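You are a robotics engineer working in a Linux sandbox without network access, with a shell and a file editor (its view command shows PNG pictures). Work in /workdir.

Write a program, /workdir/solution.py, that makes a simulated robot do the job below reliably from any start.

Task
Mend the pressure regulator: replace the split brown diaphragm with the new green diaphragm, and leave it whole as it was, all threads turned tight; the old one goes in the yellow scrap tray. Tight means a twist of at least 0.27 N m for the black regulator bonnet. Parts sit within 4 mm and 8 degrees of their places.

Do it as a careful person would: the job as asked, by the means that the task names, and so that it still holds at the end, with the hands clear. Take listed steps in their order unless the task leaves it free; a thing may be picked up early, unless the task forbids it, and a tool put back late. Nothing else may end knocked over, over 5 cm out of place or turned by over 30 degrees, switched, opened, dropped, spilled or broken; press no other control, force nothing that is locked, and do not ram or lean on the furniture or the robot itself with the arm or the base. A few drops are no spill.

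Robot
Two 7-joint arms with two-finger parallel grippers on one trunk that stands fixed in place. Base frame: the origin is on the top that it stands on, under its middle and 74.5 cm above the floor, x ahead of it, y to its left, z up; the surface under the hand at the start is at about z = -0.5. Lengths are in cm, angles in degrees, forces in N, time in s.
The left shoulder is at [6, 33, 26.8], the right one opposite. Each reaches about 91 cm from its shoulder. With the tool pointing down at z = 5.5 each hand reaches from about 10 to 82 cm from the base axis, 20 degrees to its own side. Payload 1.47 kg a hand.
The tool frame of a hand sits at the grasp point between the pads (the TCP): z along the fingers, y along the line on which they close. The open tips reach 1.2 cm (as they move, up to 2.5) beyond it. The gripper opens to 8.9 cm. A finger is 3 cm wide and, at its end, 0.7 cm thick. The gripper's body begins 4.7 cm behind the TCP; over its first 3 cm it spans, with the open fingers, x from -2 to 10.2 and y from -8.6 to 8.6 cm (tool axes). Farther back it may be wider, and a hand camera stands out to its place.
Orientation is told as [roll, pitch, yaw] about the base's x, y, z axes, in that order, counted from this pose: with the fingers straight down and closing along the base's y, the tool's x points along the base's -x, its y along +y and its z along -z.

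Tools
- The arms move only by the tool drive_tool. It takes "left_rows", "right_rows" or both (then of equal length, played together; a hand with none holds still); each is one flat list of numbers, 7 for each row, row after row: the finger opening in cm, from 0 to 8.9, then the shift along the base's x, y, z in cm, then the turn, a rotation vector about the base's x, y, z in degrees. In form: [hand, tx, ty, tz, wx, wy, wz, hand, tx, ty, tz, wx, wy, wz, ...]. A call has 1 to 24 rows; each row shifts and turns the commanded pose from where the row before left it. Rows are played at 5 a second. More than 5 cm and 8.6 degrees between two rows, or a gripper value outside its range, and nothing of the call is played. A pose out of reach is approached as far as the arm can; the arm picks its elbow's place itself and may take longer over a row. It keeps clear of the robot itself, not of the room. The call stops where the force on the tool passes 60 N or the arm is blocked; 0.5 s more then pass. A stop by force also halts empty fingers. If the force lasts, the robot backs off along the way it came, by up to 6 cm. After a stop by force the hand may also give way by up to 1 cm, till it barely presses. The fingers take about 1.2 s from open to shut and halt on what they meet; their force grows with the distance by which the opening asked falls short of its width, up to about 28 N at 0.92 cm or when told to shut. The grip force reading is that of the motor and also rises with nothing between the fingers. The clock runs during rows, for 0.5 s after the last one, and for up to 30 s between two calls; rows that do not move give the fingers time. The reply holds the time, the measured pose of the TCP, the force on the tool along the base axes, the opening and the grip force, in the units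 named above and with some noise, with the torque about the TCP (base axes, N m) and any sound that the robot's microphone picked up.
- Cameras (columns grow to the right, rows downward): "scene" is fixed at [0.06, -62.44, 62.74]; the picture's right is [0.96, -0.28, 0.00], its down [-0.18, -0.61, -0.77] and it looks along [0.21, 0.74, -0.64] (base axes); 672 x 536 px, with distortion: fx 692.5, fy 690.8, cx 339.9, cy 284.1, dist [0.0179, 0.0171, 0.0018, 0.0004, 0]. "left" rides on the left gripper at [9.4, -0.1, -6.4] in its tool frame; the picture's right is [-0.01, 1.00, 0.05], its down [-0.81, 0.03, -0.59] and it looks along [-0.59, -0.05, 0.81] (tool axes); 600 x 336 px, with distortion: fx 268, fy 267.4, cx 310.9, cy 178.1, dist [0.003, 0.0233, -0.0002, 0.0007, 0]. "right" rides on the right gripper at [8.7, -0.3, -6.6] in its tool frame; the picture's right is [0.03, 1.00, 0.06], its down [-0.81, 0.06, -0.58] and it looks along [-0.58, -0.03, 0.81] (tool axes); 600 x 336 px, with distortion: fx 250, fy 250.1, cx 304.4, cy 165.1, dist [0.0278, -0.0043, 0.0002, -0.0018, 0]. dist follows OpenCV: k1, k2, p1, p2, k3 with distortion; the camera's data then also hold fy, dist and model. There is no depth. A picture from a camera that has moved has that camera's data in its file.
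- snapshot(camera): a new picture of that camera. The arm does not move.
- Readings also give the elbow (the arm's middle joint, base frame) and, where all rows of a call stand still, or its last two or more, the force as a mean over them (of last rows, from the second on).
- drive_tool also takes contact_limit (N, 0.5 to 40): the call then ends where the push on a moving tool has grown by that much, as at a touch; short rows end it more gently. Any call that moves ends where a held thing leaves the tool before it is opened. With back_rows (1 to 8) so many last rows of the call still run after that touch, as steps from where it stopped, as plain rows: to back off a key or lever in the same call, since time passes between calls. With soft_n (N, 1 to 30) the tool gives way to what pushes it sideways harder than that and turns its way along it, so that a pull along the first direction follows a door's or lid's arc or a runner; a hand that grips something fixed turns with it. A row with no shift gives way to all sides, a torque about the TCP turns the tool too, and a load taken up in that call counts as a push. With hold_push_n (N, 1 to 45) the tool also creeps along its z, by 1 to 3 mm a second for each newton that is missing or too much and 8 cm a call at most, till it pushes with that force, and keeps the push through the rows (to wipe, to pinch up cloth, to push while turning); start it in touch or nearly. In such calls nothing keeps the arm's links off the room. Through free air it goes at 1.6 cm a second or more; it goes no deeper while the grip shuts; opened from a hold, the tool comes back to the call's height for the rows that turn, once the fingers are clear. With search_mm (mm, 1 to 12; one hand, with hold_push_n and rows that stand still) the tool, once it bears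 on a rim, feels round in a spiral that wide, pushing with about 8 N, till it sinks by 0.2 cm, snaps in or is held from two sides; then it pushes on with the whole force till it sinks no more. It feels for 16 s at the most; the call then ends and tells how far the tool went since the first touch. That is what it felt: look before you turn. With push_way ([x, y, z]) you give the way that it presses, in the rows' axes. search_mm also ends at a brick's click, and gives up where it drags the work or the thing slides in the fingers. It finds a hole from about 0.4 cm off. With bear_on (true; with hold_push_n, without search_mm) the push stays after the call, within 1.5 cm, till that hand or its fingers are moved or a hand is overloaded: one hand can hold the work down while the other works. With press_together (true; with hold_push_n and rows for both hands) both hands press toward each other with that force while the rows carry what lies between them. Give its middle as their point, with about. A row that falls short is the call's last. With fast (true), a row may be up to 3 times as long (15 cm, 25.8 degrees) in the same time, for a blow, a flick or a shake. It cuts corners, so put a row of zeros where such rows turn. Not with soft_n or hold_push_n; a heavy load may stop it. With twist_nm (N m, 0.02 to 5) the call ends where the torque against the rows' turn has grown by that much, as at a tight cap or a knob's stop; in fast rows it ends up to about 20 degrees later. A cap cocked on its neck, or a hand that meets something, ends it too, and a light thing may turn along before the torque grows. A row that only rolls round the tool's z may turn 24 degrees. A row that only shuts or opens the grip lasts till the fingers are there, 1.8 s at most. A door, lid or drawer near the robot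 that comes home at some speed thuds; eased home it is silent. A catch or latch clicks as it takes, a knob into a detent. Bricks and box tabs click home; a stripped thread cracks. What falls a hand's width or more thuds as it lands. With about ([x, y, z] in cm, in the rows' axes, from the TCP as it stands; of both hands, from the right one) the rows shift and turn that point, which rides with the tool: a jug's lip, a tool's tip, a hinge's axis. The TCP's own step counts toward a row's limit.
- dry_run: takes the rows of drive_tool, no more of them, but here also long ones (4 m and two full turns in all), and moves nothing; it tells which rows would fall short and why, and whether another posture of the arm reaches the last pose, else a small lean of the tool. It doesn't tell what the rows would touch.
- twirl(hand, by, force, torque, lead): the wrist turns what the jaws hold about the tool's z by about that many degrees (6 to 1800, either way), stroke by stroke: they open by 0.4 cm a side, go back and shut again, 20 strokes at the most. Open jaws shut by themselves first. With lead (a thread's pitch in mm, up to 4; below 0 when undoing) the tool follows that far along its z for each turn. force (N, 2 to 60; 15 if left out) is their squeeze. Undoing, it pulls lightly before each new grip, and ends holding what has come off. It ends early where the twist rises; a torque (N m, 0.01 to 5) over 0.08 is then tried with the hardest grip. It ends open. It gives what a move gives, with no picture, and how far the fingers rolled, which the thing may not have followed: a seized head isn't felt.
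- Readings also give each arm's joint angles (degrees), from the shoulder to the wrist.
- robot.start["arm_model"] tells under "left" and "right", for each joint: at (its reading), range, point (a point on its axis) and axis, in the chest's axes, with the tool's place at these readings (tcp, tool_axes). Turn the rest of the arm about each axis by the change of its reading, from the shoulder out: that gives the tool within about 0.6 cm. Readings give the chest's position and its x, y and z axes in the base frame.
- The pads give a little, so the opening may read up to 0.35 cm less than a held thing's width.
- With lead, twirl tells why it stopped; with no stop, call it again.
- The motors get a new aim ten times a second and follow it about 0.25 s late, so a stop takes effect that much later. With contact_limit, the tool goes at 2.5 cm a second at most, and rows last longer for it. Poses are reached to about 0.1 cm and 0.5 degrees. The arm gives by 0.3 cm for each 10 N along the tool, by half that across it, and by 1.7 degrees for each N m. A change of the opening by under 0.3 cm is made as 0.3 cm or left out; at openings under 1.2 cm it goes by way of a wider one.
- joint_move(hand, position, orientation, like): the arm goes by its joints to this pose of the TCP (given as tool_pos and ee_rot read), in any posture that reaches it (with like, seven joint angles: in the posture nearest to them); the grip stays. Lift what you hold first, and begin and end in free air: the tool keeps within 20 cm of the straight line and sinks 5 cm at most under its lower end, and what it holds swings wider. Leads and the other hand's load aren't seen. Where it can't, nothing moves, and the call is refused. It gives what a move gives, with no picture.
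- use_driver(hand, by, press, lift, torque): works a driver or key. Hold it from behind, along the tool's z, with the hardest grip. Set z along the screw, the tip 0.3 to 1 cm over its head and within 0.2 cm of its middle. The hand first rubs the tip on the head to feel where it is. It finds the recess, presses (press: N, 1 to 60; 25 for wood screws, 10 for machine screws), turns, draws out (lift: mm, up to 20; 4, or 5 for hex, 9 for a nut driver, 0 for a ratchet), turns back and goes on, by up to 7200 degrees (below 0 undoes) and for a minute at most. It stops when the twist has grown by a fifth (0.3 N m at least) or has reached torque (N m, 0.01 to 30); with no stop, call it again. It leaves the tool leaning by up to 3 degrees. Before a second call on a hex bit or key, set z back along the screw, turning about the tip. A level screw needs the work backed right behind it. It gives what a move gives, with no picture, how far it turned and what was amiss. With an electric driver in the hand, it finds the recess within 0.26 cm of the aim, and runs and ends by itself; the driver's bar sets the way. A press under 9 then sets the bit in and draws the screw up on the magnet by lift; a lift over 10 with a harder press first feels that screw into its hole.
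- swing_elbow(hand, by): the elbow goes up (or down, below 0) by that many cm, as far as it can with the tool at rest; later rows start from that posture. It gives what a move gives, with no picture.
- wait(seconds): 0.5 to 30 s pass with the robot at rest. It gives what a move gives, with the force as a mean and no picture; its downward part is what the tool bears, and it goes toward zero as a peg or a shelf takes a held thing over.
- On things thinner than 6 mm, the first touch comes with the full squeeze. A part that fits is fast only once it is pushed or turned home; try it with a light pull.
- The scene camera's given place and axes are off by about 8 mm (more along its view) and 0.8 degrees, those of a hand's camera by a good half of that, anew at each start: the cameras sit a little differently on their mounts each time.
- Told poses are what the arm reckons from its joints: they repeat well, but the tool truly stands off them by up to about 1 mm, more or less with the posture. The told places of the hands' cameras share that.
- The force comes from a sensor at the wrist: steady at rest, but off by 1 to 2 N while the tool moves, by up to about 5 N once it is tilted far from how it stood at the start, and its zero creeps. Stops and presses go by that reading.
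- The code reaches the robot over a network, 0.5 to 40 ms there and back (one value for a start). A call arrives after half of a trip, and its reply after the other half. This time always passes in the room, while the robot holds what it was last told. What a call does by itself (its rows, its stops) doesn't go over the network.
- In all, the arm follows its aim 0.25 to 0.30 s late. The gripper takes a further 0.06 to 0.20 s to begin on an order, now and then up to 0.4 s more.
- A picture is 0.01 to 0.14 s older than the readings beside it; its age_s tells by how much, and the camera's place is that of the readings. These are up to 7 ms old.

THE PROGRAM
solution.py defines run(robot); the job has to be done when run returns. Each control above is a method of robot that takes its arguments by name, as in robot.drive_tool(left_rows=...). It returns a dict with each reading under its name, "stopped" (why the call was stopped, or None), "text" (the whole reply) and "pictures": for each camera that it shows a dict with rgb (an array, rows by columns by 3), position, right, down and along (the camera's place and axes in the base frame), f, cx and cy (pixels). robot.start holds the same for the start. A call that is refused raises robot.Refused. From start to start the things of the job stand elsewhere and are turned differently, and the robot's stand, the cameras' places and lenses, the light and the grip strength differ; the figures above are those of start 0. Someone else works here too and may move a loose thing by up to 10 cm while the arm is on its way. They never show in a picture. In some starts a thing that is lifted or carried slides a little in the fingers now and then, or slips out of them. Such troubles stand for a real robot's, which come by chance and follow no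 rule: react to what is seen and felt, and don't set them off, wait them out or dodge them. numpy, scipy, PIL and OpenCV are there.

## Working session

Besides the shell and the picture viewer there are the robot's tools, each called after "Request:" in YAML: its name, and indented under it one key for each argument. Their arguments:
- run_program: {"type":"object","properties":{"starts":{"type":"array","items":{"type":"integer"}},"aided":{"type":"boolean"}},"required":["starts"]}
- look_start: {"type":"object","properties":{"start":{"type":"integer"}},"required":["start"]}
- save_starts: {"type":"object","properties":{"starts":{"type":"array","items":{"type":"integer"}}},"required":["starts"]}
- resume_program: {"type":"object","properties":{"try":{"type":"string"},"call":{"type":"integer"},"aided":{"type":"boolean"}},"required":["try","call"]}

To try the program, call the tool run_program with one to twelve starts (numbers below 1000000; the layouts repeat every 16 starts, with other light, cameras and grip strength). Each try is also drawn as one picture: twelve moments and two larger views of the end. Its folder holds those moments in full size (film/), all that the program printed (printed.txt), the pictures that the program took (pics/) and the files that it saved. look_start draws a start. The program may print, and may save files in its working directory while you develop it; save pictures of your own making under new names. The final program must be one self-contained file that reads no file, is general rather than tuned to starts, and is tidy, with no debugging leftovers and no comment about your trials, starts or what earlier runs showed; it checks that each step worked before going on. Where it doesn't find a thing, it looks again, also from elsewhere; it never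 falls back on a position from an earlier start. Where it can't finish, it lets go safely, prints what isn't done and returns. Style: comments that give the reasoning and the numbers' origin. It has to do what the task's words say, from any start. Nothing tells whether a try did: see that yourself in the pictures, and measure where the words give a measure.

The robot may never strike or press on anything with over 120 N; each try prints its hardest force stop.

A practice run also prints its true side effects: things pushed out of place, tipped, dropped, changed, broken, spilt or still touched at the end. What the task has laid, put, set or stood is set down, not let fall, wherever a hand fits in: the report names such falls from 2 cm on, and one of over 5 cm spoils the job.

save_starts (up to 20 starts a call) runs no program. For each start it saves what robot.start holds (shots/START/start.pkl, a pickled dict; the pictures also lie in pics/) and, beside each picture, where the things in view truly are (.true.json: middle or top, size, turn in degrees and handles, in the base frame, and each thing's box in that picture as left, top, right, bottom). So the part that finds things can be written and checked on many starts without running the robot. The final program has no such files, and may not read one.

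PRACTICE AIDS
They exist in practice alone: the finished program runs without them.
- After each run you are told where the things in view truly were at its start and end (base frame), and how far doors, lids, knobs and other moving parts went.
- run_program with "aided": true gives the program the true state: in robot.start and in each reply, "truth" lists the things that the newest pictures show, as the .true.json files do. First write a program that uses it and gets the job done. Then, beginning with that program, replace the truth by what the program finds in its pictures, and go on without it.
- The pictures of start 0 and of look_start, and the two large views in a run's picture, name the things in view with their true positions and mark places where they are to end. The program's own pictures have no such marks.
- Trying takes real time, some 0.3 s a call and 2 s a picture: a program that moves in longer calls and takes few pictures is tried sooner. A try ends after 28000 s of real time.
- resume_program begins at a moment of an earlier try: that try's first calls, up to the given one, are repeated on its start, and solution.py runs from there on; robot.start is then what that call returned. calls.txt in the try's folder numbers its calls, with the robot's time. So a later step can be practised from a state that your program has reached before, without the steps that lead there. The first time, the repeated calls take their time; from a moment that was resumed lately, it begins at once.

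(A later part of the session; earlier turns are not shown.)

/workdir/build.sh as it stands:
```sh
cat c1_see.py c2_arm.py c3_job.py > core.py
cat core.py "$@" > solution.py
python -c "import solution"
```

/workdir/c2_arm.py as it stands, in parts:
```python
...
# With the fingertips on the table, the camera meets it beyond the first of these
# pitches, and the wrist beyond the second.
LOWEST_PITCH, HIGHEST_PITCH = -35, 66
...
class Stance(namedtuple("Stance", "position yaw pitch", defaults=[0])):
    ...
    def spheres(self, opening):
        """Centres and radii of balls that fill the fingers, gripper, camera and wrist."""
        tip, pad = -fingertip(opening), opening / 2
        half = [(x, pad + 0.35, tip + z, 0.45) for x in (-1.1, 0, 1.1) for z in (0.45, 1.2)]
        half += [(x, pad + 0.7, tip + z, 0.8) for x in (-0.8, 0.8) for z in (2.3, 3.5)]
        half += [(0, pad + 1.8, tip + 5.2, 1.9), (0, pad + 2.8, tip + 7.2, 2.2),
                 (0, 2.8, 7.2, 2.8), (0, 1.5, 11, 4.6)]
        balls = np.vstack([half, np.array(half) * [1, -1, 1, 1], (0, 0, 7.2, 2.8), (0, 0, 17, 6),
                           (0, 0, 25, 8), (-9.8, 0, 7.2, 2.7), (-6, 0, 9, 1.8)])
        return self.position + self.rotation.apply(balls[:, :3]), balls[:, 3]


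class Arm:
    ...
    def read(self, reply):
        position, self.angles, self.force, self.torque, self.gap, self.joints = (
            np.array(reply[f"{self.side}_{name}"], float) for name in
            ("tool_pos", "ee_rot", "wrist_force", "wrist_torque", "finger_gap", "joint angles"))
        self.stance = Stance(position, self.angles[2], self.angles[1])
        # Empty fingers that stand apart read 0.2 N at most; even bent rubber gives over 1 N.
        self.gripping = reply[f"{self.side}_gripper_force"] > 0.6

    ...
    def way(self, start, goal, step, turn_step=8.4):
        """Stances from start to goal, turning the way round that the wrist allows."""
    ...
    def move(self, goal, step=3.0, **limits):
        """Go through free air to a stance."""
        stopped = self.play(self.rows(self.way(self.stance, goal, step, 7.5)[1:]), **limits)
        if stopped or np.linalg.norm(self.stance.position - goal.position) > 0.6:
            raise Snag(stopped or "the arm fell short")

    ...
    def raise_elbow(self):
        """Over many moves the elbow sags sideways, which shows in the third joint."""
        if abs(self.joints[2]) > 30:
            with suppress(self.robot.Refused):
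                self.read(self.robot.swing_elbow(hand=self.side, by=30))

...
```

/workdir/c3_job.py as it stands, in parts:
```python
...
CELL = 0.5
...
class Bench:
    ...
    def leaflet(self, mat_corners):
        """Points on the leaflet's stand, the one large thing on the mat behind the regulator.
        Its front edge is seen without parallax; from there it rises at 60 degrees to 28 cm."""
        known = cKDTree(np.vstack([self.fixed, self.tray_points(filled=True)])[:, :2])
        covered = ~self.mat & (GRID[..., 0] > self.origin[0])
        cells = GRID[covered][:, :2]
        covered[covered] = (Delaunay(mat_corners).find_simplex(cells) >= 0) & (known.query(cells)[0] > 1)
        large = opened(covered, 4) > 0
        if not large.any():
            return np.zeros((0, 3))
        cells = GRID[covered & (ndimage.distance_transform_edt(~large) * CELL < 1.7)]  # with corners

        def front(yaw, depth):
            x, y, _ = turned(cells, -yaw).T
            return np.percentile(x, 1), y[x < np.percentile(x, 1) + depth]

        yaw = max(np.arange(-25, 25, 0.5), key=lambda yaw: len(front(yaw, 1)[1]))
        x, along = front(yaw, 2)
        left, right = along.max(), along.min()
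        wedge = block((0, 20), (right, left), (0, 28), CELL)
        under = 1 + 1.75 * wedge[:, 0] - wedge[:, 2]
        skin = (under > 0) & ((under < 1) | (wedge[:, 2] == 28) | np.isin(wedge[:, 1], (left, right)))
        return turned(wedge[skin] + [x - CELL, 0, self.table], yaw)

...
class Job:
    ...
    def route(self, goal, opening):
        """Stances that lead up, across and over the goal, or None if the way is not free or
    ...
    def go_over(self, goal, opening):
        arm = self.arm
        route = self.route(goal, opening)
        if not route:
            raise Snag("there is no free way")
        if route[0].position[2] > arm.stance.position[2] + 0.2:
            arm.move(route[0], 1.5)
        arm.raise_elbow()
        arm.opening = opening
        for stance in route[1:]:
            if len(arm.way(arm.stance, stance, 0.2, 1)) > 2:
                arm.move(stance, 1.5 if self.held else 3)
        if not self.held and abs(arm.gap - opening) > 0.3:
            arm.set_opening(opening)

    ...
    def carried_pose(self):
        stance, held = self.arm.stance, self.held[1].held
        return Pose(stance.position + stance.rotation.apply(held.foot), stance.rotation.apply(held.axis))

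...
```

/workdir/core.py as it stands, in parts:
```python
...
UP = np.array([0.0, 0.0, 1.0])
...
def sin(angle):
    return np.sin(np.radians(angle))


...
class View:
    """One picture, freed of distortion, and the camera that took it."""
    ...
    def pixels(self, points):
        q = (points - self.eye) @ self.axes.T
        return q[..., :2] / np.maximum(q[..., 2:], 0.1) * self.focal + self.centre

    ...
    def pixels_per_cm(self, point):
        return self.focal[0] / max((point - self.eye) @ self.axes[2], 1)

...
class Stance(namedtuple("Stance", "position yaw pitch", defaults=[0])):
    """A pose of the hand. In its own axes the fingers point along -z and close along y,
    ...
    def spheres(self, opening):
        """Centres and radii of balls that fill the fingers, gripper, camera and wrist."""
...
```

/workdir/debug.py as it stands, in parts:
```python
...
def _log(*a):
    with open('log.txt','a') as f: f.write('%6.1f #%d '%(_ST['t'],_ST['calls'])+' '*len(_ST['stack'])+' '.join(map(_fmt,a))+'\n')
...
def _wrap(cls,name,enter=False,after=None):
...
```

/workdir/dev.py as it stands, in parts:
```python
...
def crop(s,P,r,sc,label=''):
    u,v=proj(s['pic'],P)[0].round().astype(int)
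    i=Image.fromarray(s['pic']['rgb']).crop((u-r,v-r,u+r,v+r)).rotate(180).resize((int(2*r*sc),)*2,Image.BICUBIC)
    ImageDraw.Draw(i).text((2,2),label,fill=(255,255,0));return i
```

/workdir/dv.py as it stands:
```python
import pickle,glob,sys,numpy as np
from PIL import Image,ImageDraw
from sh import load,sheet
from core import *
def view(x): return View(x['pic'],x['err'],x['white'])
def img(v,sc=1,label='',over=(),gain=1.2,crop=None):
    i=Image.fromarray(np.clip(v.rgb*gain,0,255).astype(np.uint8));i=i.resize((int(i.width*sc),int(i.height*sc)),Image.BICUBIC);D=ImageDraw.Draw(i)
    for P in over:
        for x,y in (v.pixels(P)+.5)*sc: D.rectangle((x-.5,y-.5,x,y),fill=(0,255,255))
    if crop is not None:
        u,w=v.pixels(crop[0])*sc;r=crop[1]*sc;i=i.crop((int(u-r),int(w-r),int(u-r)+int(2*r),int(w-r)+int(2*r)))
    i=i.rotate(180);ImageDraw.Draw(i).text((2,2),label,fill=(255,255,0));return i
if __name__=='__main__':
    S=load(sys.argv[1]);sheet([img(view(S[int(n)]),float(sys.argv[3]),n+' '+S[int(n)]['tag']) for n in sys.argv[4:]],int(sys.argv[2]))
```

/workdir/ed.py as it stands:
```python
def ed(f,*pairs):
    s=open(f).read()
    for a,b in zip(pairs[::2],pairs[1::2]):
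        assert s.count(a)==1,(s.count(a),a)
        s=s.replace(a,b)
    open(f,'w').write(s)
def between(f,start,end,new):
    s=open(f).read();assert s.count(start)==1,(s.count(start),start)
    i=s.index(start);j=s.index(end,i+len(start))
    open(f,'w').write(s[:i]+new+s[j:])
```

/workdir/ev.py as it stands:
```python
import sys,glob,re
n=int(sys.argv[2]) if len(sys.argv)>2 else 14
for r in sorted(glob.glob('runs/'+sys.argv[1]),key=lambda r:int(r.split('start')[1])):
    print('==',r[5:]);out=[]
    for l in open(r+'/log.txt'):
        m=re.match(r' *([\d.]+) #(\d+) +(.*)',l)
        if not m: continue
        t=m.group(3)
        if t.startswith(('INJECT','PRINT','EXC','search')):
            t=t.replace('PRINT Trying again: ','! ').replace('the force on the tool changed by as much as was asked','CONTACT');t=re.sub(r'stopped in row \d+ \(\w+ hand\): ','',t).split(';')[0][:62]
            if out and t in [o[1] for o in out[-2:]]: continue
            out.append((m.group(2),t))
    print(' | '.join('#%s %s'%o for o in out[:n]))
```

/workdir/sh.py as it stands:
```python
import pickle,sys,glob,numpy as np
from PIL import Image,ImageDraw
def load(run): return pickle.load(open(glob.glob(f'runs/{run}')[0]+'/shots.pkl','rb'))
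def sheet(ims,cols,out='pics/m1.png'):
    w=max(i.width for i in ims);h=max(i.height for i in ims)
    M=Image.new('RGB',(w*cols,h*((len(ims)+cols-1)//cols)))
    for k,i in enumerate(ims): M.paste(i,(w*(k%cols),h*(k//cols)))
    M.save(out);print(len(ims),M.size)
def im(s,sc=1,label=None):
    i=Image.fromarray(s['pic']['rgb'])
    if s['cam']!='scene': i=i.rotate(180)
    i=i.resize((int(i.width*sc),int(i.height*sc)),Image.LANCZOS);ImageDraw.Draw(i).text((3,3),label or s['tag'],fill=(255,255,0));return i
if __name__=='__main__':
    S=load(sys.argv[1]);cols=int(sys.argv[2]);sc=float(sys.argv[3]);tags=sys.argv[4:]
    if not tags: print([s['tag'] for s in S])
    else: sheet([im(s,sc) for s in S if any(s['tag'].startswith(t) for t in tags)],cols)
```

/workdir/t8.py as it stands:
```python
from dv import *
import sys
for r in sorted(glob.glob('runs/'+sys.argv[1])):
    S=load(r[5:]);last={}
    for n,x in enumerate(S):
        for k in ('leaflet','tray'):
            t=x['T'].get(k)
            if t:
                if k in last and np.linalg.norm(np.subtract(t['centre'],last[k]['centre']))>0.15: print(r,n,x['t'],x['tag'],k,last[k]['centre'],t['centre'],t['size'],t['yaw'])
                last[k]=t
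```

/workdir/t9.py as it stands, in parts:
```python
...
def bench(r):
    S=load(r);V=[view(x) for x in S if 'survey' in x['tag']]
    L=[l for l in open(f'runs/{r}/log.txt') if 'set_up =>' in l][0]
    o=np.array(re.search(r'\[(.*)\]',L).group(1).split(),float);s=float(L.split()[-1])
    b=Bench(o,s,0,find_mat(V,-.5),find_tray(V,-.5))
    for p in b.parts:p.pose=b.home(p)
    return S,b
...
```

```bash
cd /workdir && cat > th.py <<'E'
from dv import *
ims=[]
for pic,st,gap in pickle.load(open('runs/024_start4/p.pkl','rb')):
    st=Stance(*st);v=View(pic);K=2
    i=Image.fromarray(np.uint8(255*np.clip(v.rgb/255,0,1)**.6)).resize((600*K,336*K),Image.BICUBIC);D=ImageDraw.Draw(i)
    for c,r in zip(*st.spheres(gap)):
        u,w=v.pixels(c)*K;q=r*v.pixels_per_cm(c)*K
        if r>1:D.ellipse((u-q,w-q,u+q,w+q),outline=(0,255,0))
    u,w=v.pixels(st.position+14*UP)*K;ims.append(i.crop((int(u-215),int(w-290),int(u+215),int(w+290))).rotate(180))
sheet(ims,3)
E
python th.py
```

```text
6 (1290, 1158)
```

View /workdir/pics/m1.png

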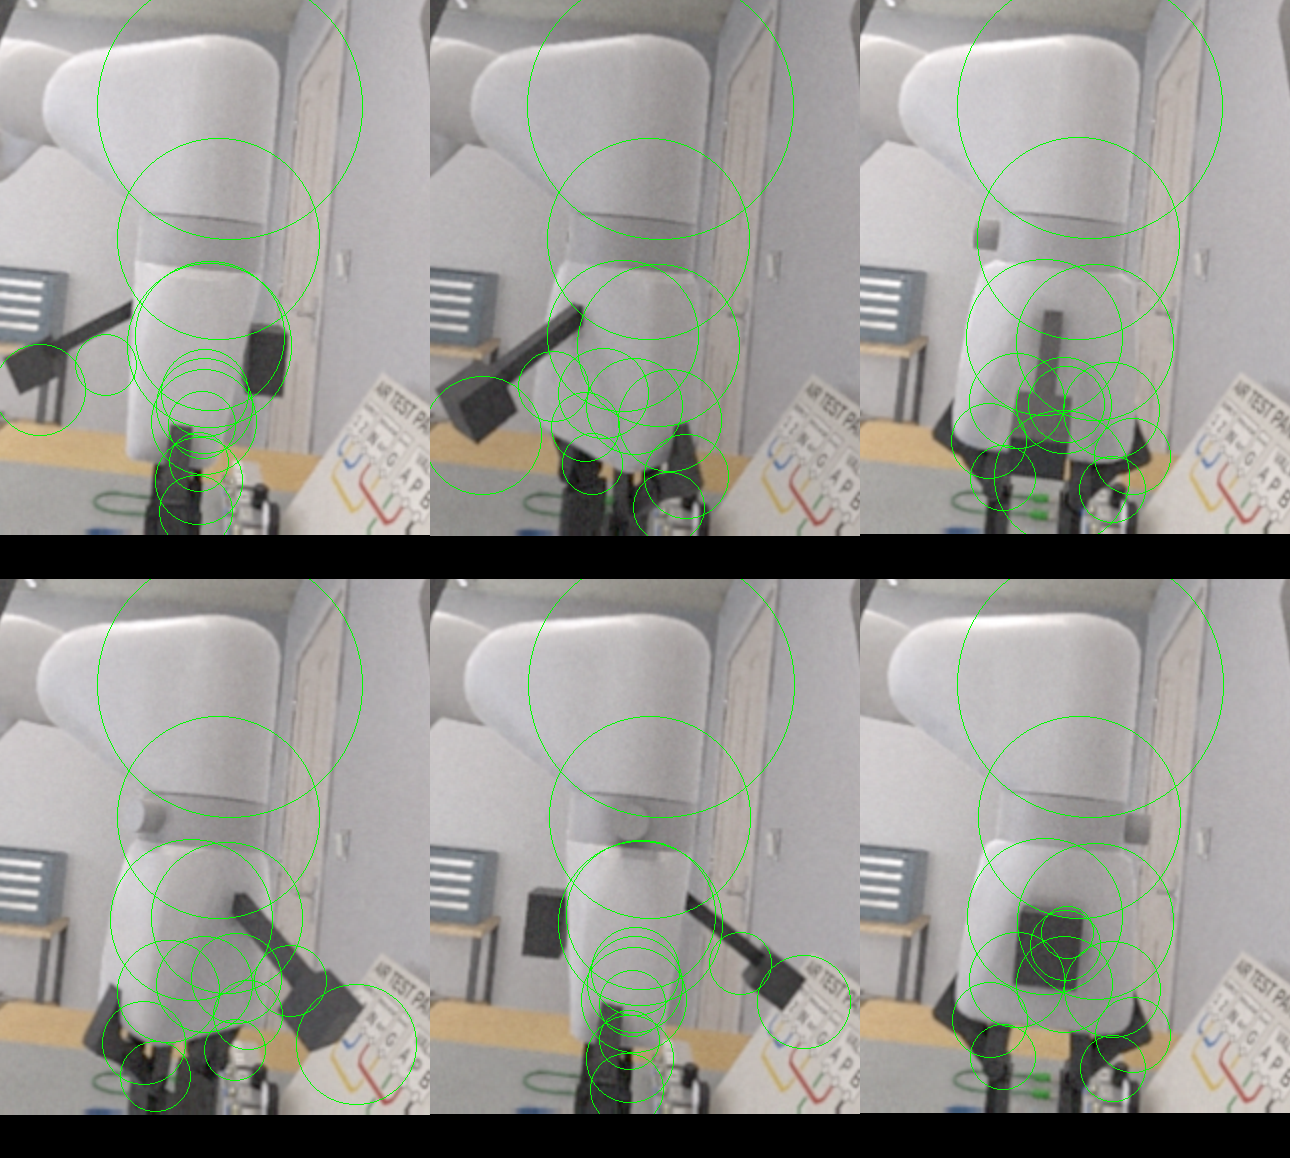

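```bash
cd /workdir && cat > e6.py <<'E'
from ed import *
ed('c2_arm.py','''        balls = np.vstack([half, np.array(half) * [1, -1, 1, 1], (0, 0, 7.2, 2.8), (0, 0, 17, 6),
                           (0, 0, 25, 8), (-9.8, 0, 7.2, 2.7), (-6, 0, 9, 1.8)])
''','''        balls = np.vstack([half, np.array(half) * [1, -1, 1, 1], (0, 0, 7.2, 3),
                           (0, 0, 17, 6), (0, 0, 25, 7.5),  # wrist
                           (-9.8, 0, 7.2, 2.7), (-6.3, 0, 10, 2),  # camera and its bracket
                           (4.6, 0, 9.2, 2.5), (4.6, 0, 11.4, 2.5)])  # the box opposite
''','"""Centres and radii of balls that fill the fingers, gripper, camera and wrist."""','"""Centres and radii of balls that fill the hand, as measured in side views of it."""',
'if abs(self.joints[2]) > 30:','if abs(sin(self.joints[2])) > sin(30):',
"# pitches, and the wrist beyond the second.","# pitches, and the box opposite the camera beyond the second.")
ed('c3_job.py','''        arm.raise_elbow()
        arm.opening = opening
        for stance in route[1:]:
            if len(arm.way(arm.stance, stance, 0.2, 1)) > 2:
                arm.move(stance, 1.5 if self.held else 3)
''','''        arm.opening = opening
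        for stance in route[1:]:
            if len(arm.way(arm.stance, stance, 0.2, 1)) > 2:
                arm.move(stance, 2 if self.held else 3)
            arm.raise_elbow()
''','left, right = along.max(), along.min()','left, right = along.max() + CELL, along.min() - CELL')
E
python e6.py; cat > chaos.py <<'E'


# ======== fault injection
_CH=dict(left=None,done=set(),rng=None)
_P={'bonnet':.25,'spring seat':.25,'spring':.2,'slip ring':.2,'old diaphragm':.5,'new diaphragm':.6}
def _after_take(j,r,p):
    if _CH['rng'] is None:_CH['rng']=np.random.default_rng(int(j.bench.origin[0]*1e6))
    _CH['left']=int(_CH['rng'].integers(3,26)) if p.name not in _CH['done'] and _CH['rng'].random()<_P[p.name] else None
_wrap(Job,'take',after=_after_take)
_wrap(Arm,'move')
def _inject(robot,kw):
    j=_ST['job']
    if not j or not j.held or _CH['left'] is None or 'move' not in _ST['stack'] or {'unscrew','screw_on'}&set(_ST['stack']): return
    key=j.arm.side+'_rows';rows=np.reshape(kw[key],(-1,7))
    if _CH['left']>=len(rows): _CH['left']-=len(rows);return
    k=_CH['left'];_CH['left']=None;_CH['done'].add(j.held[0].name)
    rows=rows[:k+3].copy();rows[k:,0]=j.arm.gap+.7
    robot.drive_tool(**{key:rows.ravel().tolist()+[float(j.arm.gap+.7),0,0,0,0,0,0]*2})
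    _ST['calls']+=1
    rep=robot.drive_tool(**{key:[float(j.arm.opening),0,0,0,0,0,0]});rep['stopped']='drop '+j.held[0].name
    j.arm.read(rep);_log('INJECT',j.held[0],j.carried_pose())
    return rep
def print(*a):
    _log('PRINT',*a)
    if 'Trying' not in a[0]: builtins.print(a[0][:150])
E
sh build.sh debug.py chaos.py
```

```text
(no output)
```

Request:
run_program:
  starts: [32,33,34,35,36,37,38,39,29,30,43,47]
  aided: true

```text
start 32: the program ran to its end; ended at 804 s after 1178 calls; force stops 0; side effects: wr bonnet is still touched; picture: runs/025_start32/film.png
truly, at the start (base frame, cm): new green diaphragm middle [14.7, 1.9, 0.3], turned -161.0 degrees; black regulator bonnet middle [29.2, 6.2, 7.9], turned -89.0 degrees; red adjusting cap middle [29.2, 6.2, 11.5], turned -89.0 degrees; yellow scrap tray top [27.6, -7.2, -0.1], turned -18.0 degrees; regulator leaflet middle [52.1, 1.2, 12.8], turned -86.0 degrees; yellow scrap tray middle [27.6, -7.2, 0.7], turned -18.0 degrees
truly, at the end (base frame, cm): black regulator bonnet middle [31.3, 28.1, 1.6], turned -112.0 degrees; red adjusting cap middle [29.7, 31.3, 1.1], turned -112.0 degrees; red hose plug middle [31.0, 47.6, 0.2], turned -54.0 degrees; red air hose middle [20.5, 44.6, -0.1]; red hose plug middle [24.2, 54.5, 0.2], turned -47.0 degrees; yellow hose plug middle [28.6, 60.7, 0.2], turned -89.0 degrees; regulator leaflet middle [52.1, 1.2, 12.8], turned -86.0 degrees; yellow air hose middle [18.8, 63.5, -0.1]; yellow scrap tray middle [27.6, -7.2, 0.7], turned -18.0 degrees; yellow hose plug middle [28.5, 66.7, 0.2], turned -89.0 degrees
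Stopped: there is no room to set the bonnet down. Not in place or not tight: bonnet.
The hand could not be drawn back: there is no room to set the bonnet down.

start 33: the program ran to its end; ended at 574 s after 493 calls; force stops 0; side effects: wr split was dropped, not set down; picture: runs/025_start33/film.png
truly, at the start (base frame, cm): new green diaphragm middle [26.2, -14.2, -0.1], turned 40.0 degrees; black regulator bonnet middle [20.8, 14.4, 7.9], turned -86.0 degrees; red adjusting cap middle [20.8, 14.4, 11.6], turned -86.0 degrees; yellow scrap tray top [17.3, -2.1, -0.5], turned -81.0 degrees; regulator leaflet middle [44.1, 16.4, 12.8], turned -86.0 degrees; yellow scrap tray middle [17.3, -2.1, 0.2], turned -81.0 degrees; red hose plug middle [18.7, 56.4, -0.2], turned -86.0 degrees
truly, at the end (base frame, cm): new green diaphragm middle [26.2, -14.2, -0.1], turned 40.0 degrees; white slip ring middle [18.9, -14.0, 1.0], turned -116.0 degrees; yellow range spring middle [29.9, 17.0, 0.9], turned -95.0 degrees; brass spring seat middle [30.0, 11.1, 0.9], turned -68.0 degrees; thrust bearing middle [30.0, 11.1, 1.0], turned -68.0 degrees; black regulator bonnet middle [28.0, 1.0, 3.0], turned -102.0 degrees; red adjusting cap middle [28.0, 1.0, 6.7], turned -102.0 degrees; split brown diaphragm middle [16.5, 10.0, 0.8], turned -106.0 degrees; yellow scrap tray top [17.3, -2.1, -0.5], turned -81.0 degrees; regulator leaflet middle [44.1, 16.4, 12.8], turned -86.0 degrees; yellow scrap tray middle [17.3, -2.1, 0.2], turned -81.0 degrees
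Stopped: the hand cannot get at the old diaphragm. Not in place or not tight: old diaphragm, new diaphragm, slip ring, spring, spring seat, bonnet.

start 34: the program ran to its end; ended at 1087 s after 965 calls; force stops 0; side effects: none; picture: runs/025_start34/film.png
truly, at the start (base frame, cm): new green diaphragm middle [49.8, -16.7, 0.4], turned 175.0 degrees; black regulator bonnet middle [26.3, 11.0, 8.8], turned -83.0 degrees; red adjusting cap middle [26.3, 11.0, 12.8], turned -83.0 degrees; yellow scrap tray top [12.3, 2.9, 0.0], turned 82.0 degrees; regulator leaflet middle [50.9, 9.4, 13.0], turned -83.0 degrees; yellow scrap tray middle [12.3, 2.9, 0.7], turned 82.0 degrees
truly, at the end (base frame, cm): new green diaphragm middle [26.3, 11.0, 6.2], turned -121.0 degrees; white slip ring middle [26.3, 11.0, 6.2], turned -78.0 degrees; yellow range spring middle [26.3, 11.0, 7.6], turned 16.0 degrees; brass spring seat middle [26.3, 11.0, 10.7], turned -84.0 degrees; thrust bearing middle [26.3, 11.0, 10.8], turned -84.0 degrees; black regulator bonnet middle [17.4, -41.5, 1.9], turned -106.0 degrees; red adjusting cap middle [17.3, -45.4, 1.3], turned -106.0 degrees; split brown diaphragm middle [12.9, 3.3, 0.8], turned 141.0 degrees; yellow scrap tray top [12.3, 3.0, 0.0], turned 82.0 degrees; regulator leaflet middle [50.9, 9.4, 13.0], turned -83.0 degrees; yellow scrap tray middle [12.3, 3.0, 0.7], turned 82.0 degrees
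Stopped: stopped in row 9 (right hand): the arm was blocked (arm near the robot's body); the commanded pose is now the measured one. Not in place or n

start 35: the program ran to its end; ended at 1035 s after 869 calls; force stops 0; side effects: none; picture: runs/025_start35/film.png
truly, at the start (base frame, cm): new green diaphragm middle [13.7, -2.1, -0.1], turned -147.0 degrees; black regulator bonnet middle [33.3, -11.3, 7.7], turned -91.0 degrees; red adjusting cap middle [33.3, -11.3, 11.3], turned -91.0 degrees; yellow scrap tray top [15.2, -16.7, -0.4], turned 147.0 degrees; regulator leaflet middle [54.3, -19.9, 12.0], turned -95.0 degrees
truly, at the end (base frame, cm): black regulator bonnet middle [33.3, -11.3, 7.7], turned -75.0 degrees; red adjusting cap middle [33.3, -11.3, 11.3], turned -75.0 degrees; split brown diaphragm middle [15.3, -16.1, 0.3], turned -39.0 degrees; yellow scrap tray top [15.2, -16.6, -0.4], turned 147.0 degrees; regulator leaflet middle [54.3, -19.9, 12.0], turned -95.0 degrees; yellow scrap tray middle [15.2, -16.6, 0.2], turned 147.0 degrees
The regulator is mended and the old diaphragm is in the tray.

start 36: the program ran to its end; ended at 940 s after 827 calls; force stops 0; side effects: none; picture: runs/025_start36/film.png
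truly, at the start (base frame, cm): new green diaphragm middle [22.0, -26.3, 0.6], turned 161.0 degrees; black regulator bonnet middle [37.5, -22.9, 8.3], turned -89.0 degrees; red adjusting cap middle [37.5, -22.9, 11.9], turned -89.0 degrees; yellow scrap tray top [44.3, -41.8, 0.3], turned -75.0 degrees; yellow scrap tray middle [44.3, -41.8, 0.9], turned -75.0 degrees; regulator leaflet middle [63.2, -31.4, 12.5], turned -88.0 degrees; red hose plug middle [37.0, 23.6, 0.6], turned -90.0 degrees
truly, at the end (base frame, cm): black regulator bonnet middle [37.5, -22.9, 8.3], turned 136.0 degrees; red adjusting cap middle [37.5, -22.9, 11.9], turned 136.0 degrees; split brown diaphragm middle [44.3, -41.9, 1.0], turned -123.0 degrees; yellow scrap tray top [44.3, -41.8, 0.3], turned -75.0 degrees; regulator leaflet middle [63.2, -31.4, 12.5], turned -88.0 degrees; yellow scrap tray middle [44.3, -41.8, 0.9], turned -75.0 degrees
The regulator is mended and the old diaphragm is in the tray.

start 37: the program ran to its end; ended at 544 s after 492 calls; force stops 0; side effects: wr split is still touched; picture: runs/025_start37/film.png
truly, at the start (base frame, cm): new green diaphragm middle [23.0, -13.9, 0.8], turned 166.0 degrees; black regulator bonnet middle [26.0, 17.9, 8.9], turned -86.0 degrees; red adjusting cap middle [26.0, 17.9, 12.7], turned -86.0 degrees; yellow scrap tray top [23.8, -3.7, 0.4], turned -68.0 degrees; regulator leaflet middle [49.6, 23.9, 12.9], turned -88.0 degrees; red hose plug middle [27.0, 64.9, 0.7], turned -112.0 degrees; yellow scrap tray middle [23.8, -3.7, 1.0], turned -68.0 degrees
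truly, at the end (base frame, cm): new green diaphragm middle [23.0, -13.9, 0.8], turned 166.0 degrees; white slip ring middle [22.1, 7.3, 1.6], turned -11.0 degrees; yellow range spring middle [38.0, 10.1, 1.0], turned -67.0 degrees; brass spring seat middle [20.0, 7.0, 1.8], turned -55.0 degrees; thrust bearing middle [20.0, 7.0, 1.9], turned -55.0 degrees; black regulator bonnet middle [32.0, 5.0, 3.9], turned 21.0 degrees; red adjusting cap middle [32.0, 5.0, 7.8], turned 21.0 degrees; split brown diaphragm middle [-1.8, -8.1, 0.8], turned 150.0 degrees; yellow scrap tray top [23.7, -3.7, 0.4], turned -67.0 degrees; yellow scrap tray middle [23.7, -3.7, 1.0], turned -67.0 degrees
Stopped: there is no room to set the old diaphragm down. Not in place or not tight: old diaphragm, new diaphragm, slip ring, spring, spring seat, bonn
The hand could not be drawn back: there is no room to set the old diaphragm down.

start 38: the program ran to its end; ended at 724 s after 646 calls; force stops 0; side effects: none; picture: runs/025_start38/film.png
truly, at the start (base frame, cm): new green diaphragm middle [52.7, -46.4, 0.0], turned -131.0 degrees; black regulator bonnet middle [37.0, -14.5, 7.7], turned -92.0 degrees; red adjusting cap middle [37.0, -14.5, 11.4], turned -92.0 degrees; yellow scrap tray top [37.0, -33.1, -0.4], turned -5.0 degrees; regulator leaflet middle [61.5, -9.5, 13.3], turned -92.0 degrees; red hose plug middle [41.9, 22.6, -0.1], turned -115.0 degrees; yellow scrap tray middle [37.0, -33.1, 0.4], turned -5.0 degrees
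truly, at the end (base frame, cm): black regulator bonnet middle [37.0, -14.5, 7.7], turned -144.0 degrees; red adjusting cap middle [37.0, -14.5, 11.4], turned -144.0 degrees; split brown diaphragm middle [37.3, -33.3, 0.4], turned -123.0 degrees; yellow scrap tray top [37.0, -33.1, -0.4], turned -5.0 degrees; regulator leaflet middle [61.5, -9.5, 13.3], turned -92.0 degrees; yellow scrap tray middle [37.0, -33.1, 0.4], turned -5.0 degrees
The regulator is mended and the old diaphragm is in the tray.

start 39: the program ran to its end; ended at 943 s after 865 calls; force stops 0; side effects: wr split was dropped, not set down; picture: runs/025_start39/film.png
truly, at the start (base frame, cm): new green diaphragm middle [9.0, -5.5, 0.7], turned -33.0 degrees; black regulator bonnet middle [27.8, 15.9, 8.6], turned -89.0 degrees; red adjusting cap middle [27.8, 15.9, 12.3], turned -89.0 degrees; yellow scrap tray top [30.0, -1.0, 0.3], turned 94.0 degrees; regulator leaflet middle [51.5, 14.1, 13.8], turned -90.0 degrees; yellow scrap tray middle [30.0, -1.0, 1.0], turned 94.0 degrees; red hose plug middle [27.6, 57.9, 0.6], turned -89.0 degrees; red hose plug middle [27.4, 63.9, 0.6], turned -89.0 degrees
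truly, at the end (base frame, cm): new green diaphragm middle [27.8, 15.8, 6.2], turned -52.0 degrees; white slip ring middle [27.9, 15.8, 6.1], turned -115.0 degrees; yellow range spring middle [39.2, 6.3, 0.9], turned 174.0 degrees; brass spring seat middle [20.0, -6.9, 1.7], turned -96.0 degrees; thrust bearing middle [20.0, -6.9, 1.7], turned -96.0 degrees; black regulator bonnet middle [20.1, 3.1, 3.7], turned 149.0 degrees; red adjusting cap middle [20.1, 3.1, 7.5], turned 149.0 degrees; split brown diaphragm middle [30.1, -1.0, 1.1], turned -32.0 degrees; yellow scrap tray top [30.0, -1.0, 0.3], turned 93.0 degrees; regulator leaflet middle [51.5, 14.1, 13.8], turned -90.0 degrees; yellow scrap tray middle [30.0, -1.0, 1.0], turned 93.0 degrees
Stopped: the hand cannot get at the spring. Not in place or not tight: spring, spring seat, bonnet.

start 29: the program ran to its end; ended at 613 s after 565 calls; force stops 0; side effects: none; picture: runs/025_start29/film.png
truly, at the start (base frame, cm): new green diaphragm middle [5.9, -16.7, 0.7], turned -144.0 degrees; black regulator bonnet middle [22.2, 15.5, 9.1], turned -85.0 degrees; red adjusting cap middle [22.2, 15.5, 13.1], turned -85.0 degrees; yellow scrap tray top [28.2, 3.1, 0.2], turned 179.0 degrees; regulator leaflet middle [39.3, 30.0, 12.7], turned -88.0 degrees; yellow scrap tray middle [28.2, 3.1, 0.8], turned 179.0 degrees
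truly, at the end (base frame, cm): new green diaphragm middle [28.8, 13.0, 1.4], turned -43.0 degrees; white slip ring middle [18.1, -0.9, 0.4], turned -57.0 degrees; yellow range spring middle [36.1, -8.9, 1.7], turned -118.0 degrees; brass spring seat middle [28.0, -7.0, 1.7], turned -107.0 degrees; thrust bearing middle [28.0, -7.0, 1.8], turned -107.0 degrees; black regulator bonnet middle [20.0, -10.9, 3.9], turned -107.0 degrees; red adjusting cap middle [20.0, -10.9, 7.9], turned -107.0 degrees; split brown diaphragm middle [28.5, 3.4, 1.0], turned -158.0 degrees; yellow scrap tray top [28.3, 3.1, 0.2], turned 179.0 degrees; regulator leaflet middle [39.4, 30.0, 12.7], turned -88.0 degrees; yellow scrap tray middle [28.3, 3.1, 0.8], turned 179.0 degrees
Stopped: the hand cannot get at the new diaphragm. Not in place or not tight: new diaphragm, slip ring, spring, spring seat, bonnet.

start 30: the program ran to its end; ended at 512 s after 452 calls; force stops 0; side effects: wr split was dropped, not set down; picture: runs/025_start30/film.png
truly, at the start (base frame, cm): new green diaphragm middle [43.2, -12.3, 0.6], turned 53.0 degrees; black regulator bonnet middle [22.2, 9.9, 8.5], turned -93.0 degrees; red adjusting cap middle [22.2, 9.9, 12.2], turned -93.0 degrees; yellow scrap tray top [21.9, -7.6, 0.2], turned 78.0 degrees; regulator leaflet middle [48.0, 15.3, 13.9], turned -92.0 degrees; yellow scrap tray middle [21.9, -7.6, 0.9], turned 78.0 degrees
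truly, at the end (base frame, cm): new green diaphragm middle [43.2, -12.3, 0.6], turned 53.0 degrees; white slip ring middle [30.9, -4.2, 0.3], turned -84.0 degrees; yellow range spring middle [27.9, 22.9, 1.5], turned -94.0 degrees; brass spring seat middle [32.1, 17.0, 1.6], turned -100.0 degrees; thrust bearing middle [32.1, 17.0, 1.6], turned -100.0 degrees; black regulator bonnet middle [33.0, 5.4, 3.7], turned 43.0 degrees; red adjusting cap middle [33.0, 5.4, 7.4], turned 43.0 degrees; split brown diaphragm middle [26.1, 0.1, 1.2], turned -52.0 degrees; yellow scrap tray top [22.0, -7.6, 0.2], turned 78.0 degrees; regulator leaflet middle [48.0, 15.3, 13.9], turned -92.0 degrees; yellow scrap tray middle [22.0, -7.6, 0.9], turned 78.0 degrees
Stopped: stopped in row 4 (right hand): the force on the tool changed by as much as was asked; the commanded pose now lies on the row's line, as far a

start 43: the program ran to its end; ended at 860 s after 761 calls; force stops 0; side effects: none; picture: runs/025_start43/film.png
truly, at the start (base frame, cm): new green diaphragm middle [39.1, -25.8, 0.4], turned 118.0 degrees; black regulator bonnet middle [29.6, -29.7, 8.3], turned -94.0 degrees; red adjusting cap middle [29.6, -29.7, 12.1], turned -94.0 degrees; yellow scrap tray top [26.4, -47.8, -0.1], turned -172.0 degrees; regulator leaflet middle [53.7, -25.4, 12.9], turned -92.0 degrees; yellow scrap tray middle [26.4, -47.8, 0.6], turned -172.0 degrees; red hose plug middle [28.6, 8.4, 0.3], turned -97.0 degrees
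truly, at the end (base frame, cm): black regulator bonnet middle [29.6, -29.7, 8.3], turned 64.0 degrees; red adjusting cap middle [29.6, -29.7, 12.1], turned 64.0 degrees; split brown diaphragm middle [26.8, -47.3, 0.7], turned -136.0 degrees; yellow scrap tray top [26.4, -47.8, -0.1], turned -172.0 degrees; regulator leaflet middle [53.7, -25.4, 12.9], turned -92.0 degrees; yellow scrap tray middle [26.4, -47.8, 0.6], turned -172.0 degrees
The regulator is mended and the old diaphragm is in the tray.

start 47: the program ran to its end; ended at 1225 s after 1089 calls; force stops 0; side effects: none; picture: runs/025_start47/film.png
truly, at the start (base frame, cm): new green diaphragm middle [30.1, 20.5, 0.1], turned -178.0 degrees; black regulator bonnet middle [31.3, 0.2, 8.3], turned -89.0 degrees; red adjusting cap middle [31.3, 0.2, 12.2], turned -89.0 degrees; yellow scrap tray top [30.8, -23.4, -0.4], turned -47.0 degrees; regulator leaflet middle [55.3, -0.6, 12.1], turned -88.0 degrees; yellow scrap tray middle [30.8, -23.4, 0.3], turned -47.0 degrees; red hose plug middle [33.2, 38.4, 0.0], turned -92.0 degrees
truly, at the end (base frame, cm): new green diaphragm middle [31.4, 0.2, 5.8], turned -127.0 degrees; white slip ring middle [31.4, 0.2, 5.8], turned -84.0 degrees; yellow range spring middle [31.4, 0.2, 7.1], turned -87.0 degrees; brass spring seat middle [31.4, 0.2, 10.2], turned -87.0 degrees; thrust bearing middle [31.4, 0.2, 10.3], turned -87.0 degrees; black regulator bonnet middle [-2.1, -8.2, 1.6], turned -96.0 degrees; split brown diaphragm middle [30.7, -23.4, 0.5], turned -13.0 degrees; yellow scrap tray top [30.9, -23.4, -0.4], turned -47.0 degrees; regulator leaflet middle [55.3, -0.6, 12.1], turned -88.0 degrees; yellow scrap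 tray middle [30.9, -23.4, 0.3], turned -47.0 degrees
Stopped: the hand cannot get at the bonnet. Not in place or not tight: bonnet.
```

```bash
cd /workdir; python ev.py '025*' 22 | sed -e 's/INJECT //g' -e 's/#[0-9]* ! drop [a-z ]*| //g' -e 's/Pose//g' -e 's/ t[0-9] h[-0-9]*)//g' -e 's/  */ /g'; python t8.py '025*' | cut -c1-200 | head
```

```text
== 025_start29
#453 <new diaphragm> ([22.22 15.39 10.72] | #511 ! the hand cannot get at the new diaphragm | #561 PRINT Stopped: the hand cannot get at the new diaphragm. Not i
== 025_start30
#125 <bonnet> ([31.96 9.04 8.53] | #224 <slip ring> ([25.51 -0.78 10.2 ] | #300 <old diaphragm> ([24.2 0.39 18.73] | #330 ! CONTACT | #447 PRINT Stopped: CONTACT
== 025_start32
#132 <bonnet> ([29.94 22.98 13.03] | #386 <new diaphragm> ([29.15 6.16 12.19] | #580 <spring seat> ([29.2 6.24 9.24] | #758 ! there is no room to set the bonnet down | #1118 PRINT Stopped: there is no room to set the bonnet down. Not in | #1178 PRINT The hand could not be drawn back: there is no room to se
== 025_start33
#242 <slip ring> ([ 20. -12.97 5.53] | #296 <old diaphragm> ([21.2 4.52 18.78] | #357 ! the hand cannot get at the old diaphragm | #484 PRINT Stopped: the hand cannot get at the old diaphragm. Not i
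== 025_start34
#365 <new diaphragm> ([ 50.28 -17.44 10.89] t15 h125) | #507 <spring> ([26.25 11.06 10.36] | #715 <bonnet> ([26.08 3.8 14.3 ] | #850 ! the hand cannot get at the bonnet | #863 ! there is no free way | #957 PRINT Stopped: the arm was blocked (arm near the robot's body)
== 025_start35
#198 <spring> ([ 34.05 -24.96 3.05] | #553 <bonnet> ([36.05 5.01 7.38] | #629 ! the held thing left the tool | #863 PRINT The regulator is mended and the old diaphragm is in the 
== 025_start36
#157 <spring seat> ([38.01 -9.07 1.44] | #227 <slip ring> ([ 32.02 -37.04 6.21] | #359 <new diaphragm> ([ 26.09 -19.73 10.4 ] t15 h152) | #379 ! CONTACT | #624 <bonnet> ([ 37.53 -22.88 12.65] | #821 PRINT The regulator is mended and the old diaphragm is in the 
== 025_start37
#199 <spring> ([30.81 16.2 10.55] | #274 <slip ring> ([32.1 0.25 10.51] | #346 <old diaphragm> ([25.95 17.89 18.76] | #492 ! there is no room to set the old diaphragm down | #492 PRINT Stopped: there is no room to set the old diaphragm down. | #492 PRINT The hand could not be drawn back: there is no room to se
== 025_start38
#124 <bonnet> ([ 37.05 -14.48 13.19] | #346 <new diaphragm> ([ 52.7 -46.41 9.43] | #640 PRINT The regulator is mended and the old diaphragm is in the 
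== 025_start39
#251 ! the held thing left the tool | #308 <old diaphragm> ([33.33 -0.22 18.75] | #421 ! the held thing left the tool | #533 <new diaphragm> ([16.79 -8.43 10.65] t15 h158) | #678 ! the spring has moved | #754 <spring> ([38.94 3.64 8.71] | #776 ! the hand cannot get at the spring | #861 PRINT Stopped: the hand cannot get at the spring. Not in place
== 025_start43
#400 ! the spring has moved | #524 <spring seat> ([ 29.72 -29.71 9.69] | #755 PRINT The regulator is mended and the old diaphragm is in the 
== 025_start47
#127 <bonnet> ([23.98 -6.08 13.8 ] | #313 <old diaphragm> ([31.19 0.12 18.72] | #473 <new diaphragm> ([30.05 20.49 11.58] | #509 ! the new diaphragm slipped | #616 ! the held thing left the tool | #706 ! the new diaphragm has moved | #949 ! the hand cannot get at the bonnet | #1085 PRINT Stopped: the hand cannot get at the bonnet. Not in place
runs/025_start37 42 335.5 find:slip ring/inspect:slip ring/look tray [23.8, -3.7, 1.0] [23.6, -3.7, 1.0] [11.6, 7.9, 2.1] -67.0
```

```bash
cd /workdir && cat > lg.sh <<'E'
# run from to
awk -v a=$2 -v b=$3 '{n=substr($2,2)+0} n>=a&&n<=b' runs/$1/log.txt | grep -v "refine =>" | sed -e 's/^ *[0-9.]* //' -e 's/  */ /g' -e 's/; the commanded.*//' -e 's/Pose//g' -e 's/ =>//' -e 's/PRINT Trying again:/!/' -e 's/the force on the tool changed by as much as was asked/CONTACT/' | cut -c1-${4:-150} | awk '{k=$0;sub(/^#[0-9]* /,"",k);k=substr(k,1,40)} k!=p{print} {p=k}'
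E
sh lg.sh 025_start32 735 790 | head -12; echo; sh lg.sh 025_start34 715 900 | grep -v "spring seat" | head -30; echo; sh lg.sh 025_start47 127 200 | head -9;  sh lg.sh 025_start47 473 720 | grep -v "<spring\|<slip"| head -40
```

```text
#735 dry l short: row 1 (row 1: the arm is stretched; short by 3.8 cm and 0.0 degrees; another posture of the arm reaches the last pose)
#740 dry l short: row 1, 7, 8, 9 (row 1: the arm is stretched; short by 3.8 cm and 0.0 degrees; no clear posture reaches the last pose from here)
#741 dry l short: row 1 (row 1: the arm is stretched; short by 3.8 cm and 0.0 degrees; another posture of the arm reaches the last pose)
#745 dry l short: row 1, 7, 8, 9 (row 1: the arm is stretched; short by 3.8 cm and 0.0 degrees; no clear posture reaches the last pose from here)
#746 dry l short: row 1 (row 1: the arm is stretched; short by 3.8 cm and 0.0 degrees; another posture of the arm reaches the last pose)
#749 dry l short: row 1, 8, 9, 10 (row 1: the arm is stretched; short by 3.8 cm and 0.0 degrees; no clear posture reaches the last pose from here)
#750 dry l short: row 1 (row 1: the arm is stretched; short by 3.8 cm and 0.0 degrees; another posture of the arm reaches the last pose)
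#753 dry l short: row 1, 8, 9, 10 (row 1: the arm is stretched; short by 3.8 cm and 0.0 degrees; no clear posture reaches the last pose from here)
#754 dry l short: row 1 (row 1: the arm is stretched; short by 3.8 cm and 0.0 degrees; another posture of the arm reaches the last pose)
#755 dry l short: row 1, 7, 9 (row 1: the arm is stretched; short by 3.8 cm and 0.0 degrees; another posture of the arm reaches the last pose)
#756 dry l short: row 1, 7, 8, 9 (row 1: the arm is stretched; short by 3.8 cm and 0.0 degrees; no clear posture reaches the last pose from here; it d
#757 dry l short: row 1, 8, 9, 10 (row 1: the arm is stretched; short by 3.8 cm and 0.0 degrees; no clear posture reaches the last pose from here)

#715 INJECT <bonnet> ([26.08 3.8 14.3 ] t0 h0)
#715 ! drop bonnet
#726 locate <bonnet> (0.16 ([19.73 9.12 3.98] t99 h-31)) (V100 V101) true [ 17.4 -41.5 1.9] -1.60 100
#750 fit_any_way_up <bonnet> (0.28 ([41.02 -5.84 10.75] t137 h3)) (V102 V103)
#750 fit_any_way_up <bonnet> (0.20 ([37.19 19.57 2.5 ] t71 h2)) (V103 V105)
#750 fit_any_way_up <bonnet> (0.35 ([24.89 5.11 3.51] t161 h54)) (V105 V102)
#750 fit_any_way_up <bonnet> (0.36 ([ 59.36 -16.5 2.92] t96 h-9)) (V103 V102)
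#750 inspect <bonnet> impossible
#761 locate <bonnet> (0.13 ([45.73 12.8 12.29] t129 h109)) (V106 V107) true [ 17.4 -41.5 1.9] -1.60 100
#761 inspect <bonnet> impossible
#786 fit_any_way_up <bonnet> (0.20 ([41.38 20.31 -1.06] t43 h-7)) (V111 V109)
#786 fit_any_way_up <bonnet> (0.28 ([41.39 3.48 12.84] t145 h-68)) (V110 V108)
#787 dry l short: row 7, 8 (row 7: the arm is stretched; short by 4.7 cm and 2.0 degrees; another posture of the arm reaches the last pose)
#817 fit_any_way_up <bonnet> (0.36 ([44.71 -2.56 3.71] t170 h56)) (V114 V115)
#817 fit_any_way_up <bonnet> (0.47 ([ 17.48 -37.69 2.73] t100 h-92)) (V115 V114)
#829 locate <bonnet> (0.64 ([ 17.57 -37.42 2.67] t99 h-92)) (V116 V117) true [ 17.4 -41.5 1.9] -1.60 100
#850 put_on <bonnet>
#850 ! the hand cannot get at the bonnet
#863 dry l short: row 5 (row 5: the arm would meet the robot's body; short by 0.0 cm and 29.0 degrees; another posture of the arm reaches the last pos
#863 ! there is no free way
#873 locate <bonnet> (0.64 ([ 17.56 -37.41 2.66] t99 h-92)) (V121 V122) true [ 17.4 -41.5 1.9] -1.60 100
#895 put_on <bonnet>
#895 ! the hand cannot get at the bonnet

#127 INJECT <bonnet> ([23.98 -6.08 13.8 ] t0 h178)
#127 ! drop bonnet
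#139 locate <bonnet> (0.13 ([ 25.79 -10.29 15.08] t165 h70)) (V20 V21) true [-2.1 -8.2 1.6] -2.80 100
#139 inspect <bonnet> impossible
#165 fit_any_way_up <bonnet> (0.31 ([42.51 -9.57 8.88] t121 h-4)) (V25 V23)
#165 fit_any_way_up <bonnet> (0.61 ([-6.01 -8.14 2.41] t100 h1)) (V25 V23)
#165 fit_any_way_up <bonnet> (0.36 ([33.28 -5.2 0.48] t171 h166)) (V25 V24)
#176 locate <bonnet> (0.63 ([-6.02 -8.19 2.31] t99 h0)) (V26 V27) true [-2.1 -8.2 1.6] -2.80 100
#187 locate <spring seat> (0.56 ([31.26 0.18 8.33] t0 h0)) (V28 V29) true [31.3 0.2 10.2] 8.40 0
#473 INJECT <new diaphragm> ([30.05 20.49 11.58] t0 h-174)
#473 ! drop new diaphragm
#484 locate <new diaphragm> (0.70 ([28.81 23.25 0.66] t137 h-102)) (V66 V67) true [28.9 23.2 0.6] -1.00 137
#485 put_on <new diaphragm>
#486 best_grasp (St([28.51 21.8 1.96] y-102 p45) 3.99 5.59 3.42 ([-0.14 0. -1.96] t92 h-0))
#502 take <new diaphragm> gap 3.56 N 2.50 w 3.99 F [-0.2 -0.1 1.9] [ 30. 48. 42. 130. 17. -33. -47.]
#502 park
#509 ! the new diaphragm slipped
#522 locate <new diaphragm> (0.01 ([31.09 14.79 -5.23] t0 h0)) (V70 V71) true [36.7 1.5 0.3] -0.80 13
#522 inspect <new diaphragm> impossible
#550 fit_any_way_up <new diaphragm> (0.58 ([36.56 1.61 -0.39] t13 h5)) (V74 V75)
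#561 locate <new diaphragm> (0.49 ([36.58 1.53 -0.44] t13 h8)) (V76 V77) true [36.7 1.5 0.3] -0.80 13
#562 put_on <new diaphragm>
#563 best_grasp (St([37.25 1.62 2.63] y8 p13) 1.19 2.79 0.27 ([ 0. -0. -3.14] t0 h-180))
#577 take <new diaphragm> gap 1.2 N 26.10 w 1.19 F [-0.5 0.2 -0.4] [ 34. 25. 11. 119. 4. 46. -146.]
#577 park
#585 check_hold <new diaphragm> N 26.50 ([ 0. -0. -3.14] t0 h-180) ([32.03 14.95 12.92] t0 h-178) true [32.1 14.9 13.8] 12.90 1
#588 touch True St([32.08 14.97 2.3 ] y1 p0) goal [32. 15. 0.89] F [-0.5 0.1 0.1] gap 1.2 J [ 47. 32. 15. 110. -13. 39. -111.]
#599 locate <new diaphragm> (0.79 ([32.03 14.97 -0.79] t0 h0)) (V81 V82) true [32.1 15. 0.1] -0.80 0
#600 put_on <new diaphragm>
#601 best_grasp (St([32.03 14.97 2.35] y2 p0) 1.19 2.79 0.27 ([ 0. 0. -3.14] t0 h0))
#613 take <new diaphragm> gap 1.2 N 23.80 w 1.19 F [-0.6 0.1 -0.3] [ 47. 32. 16. 110. -13. 39. -111.]
#616 > stopped in row 7 (right hand): the held thing left the tool
#616 ! stopped in row 7 (right hand): the held thing left the tool
#618 inspect <new diaphragm> impossible
#681 fit_any_way_up <new diaphragm> (0.32 ([43.6 19.73 0.71] t136 h158)) (V91 V89)
#695 locate <new diaphragm> (0.63 ([43.54 19.69 0.65] t137 h155)) (V93 V94) true [43.5 19.7 0.6] -1.00 137
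#696 put_on <new diaphragm>
#697 best_grasp (St([42.53 20.17 2.01] y335 p-35) 3.99 5.59 3.42 ([ 0.13 -0. -1.76] t102 h180))
#706 ! the new diaphragm has moved
#718 locate <new diaphragm> (0.66 ([43.53 19.66 0.55] t137 h155)) (V97 V98) true [43.5 19.7 0.6] -1.00 137
#719 put_on <new diaphragm>
#720 best_grasp (St([43.19 19.82 1.81] y335 p-12) 3.99 5.59 3.42 ([ 0.11 -0. -1.31] t125 h180))
```

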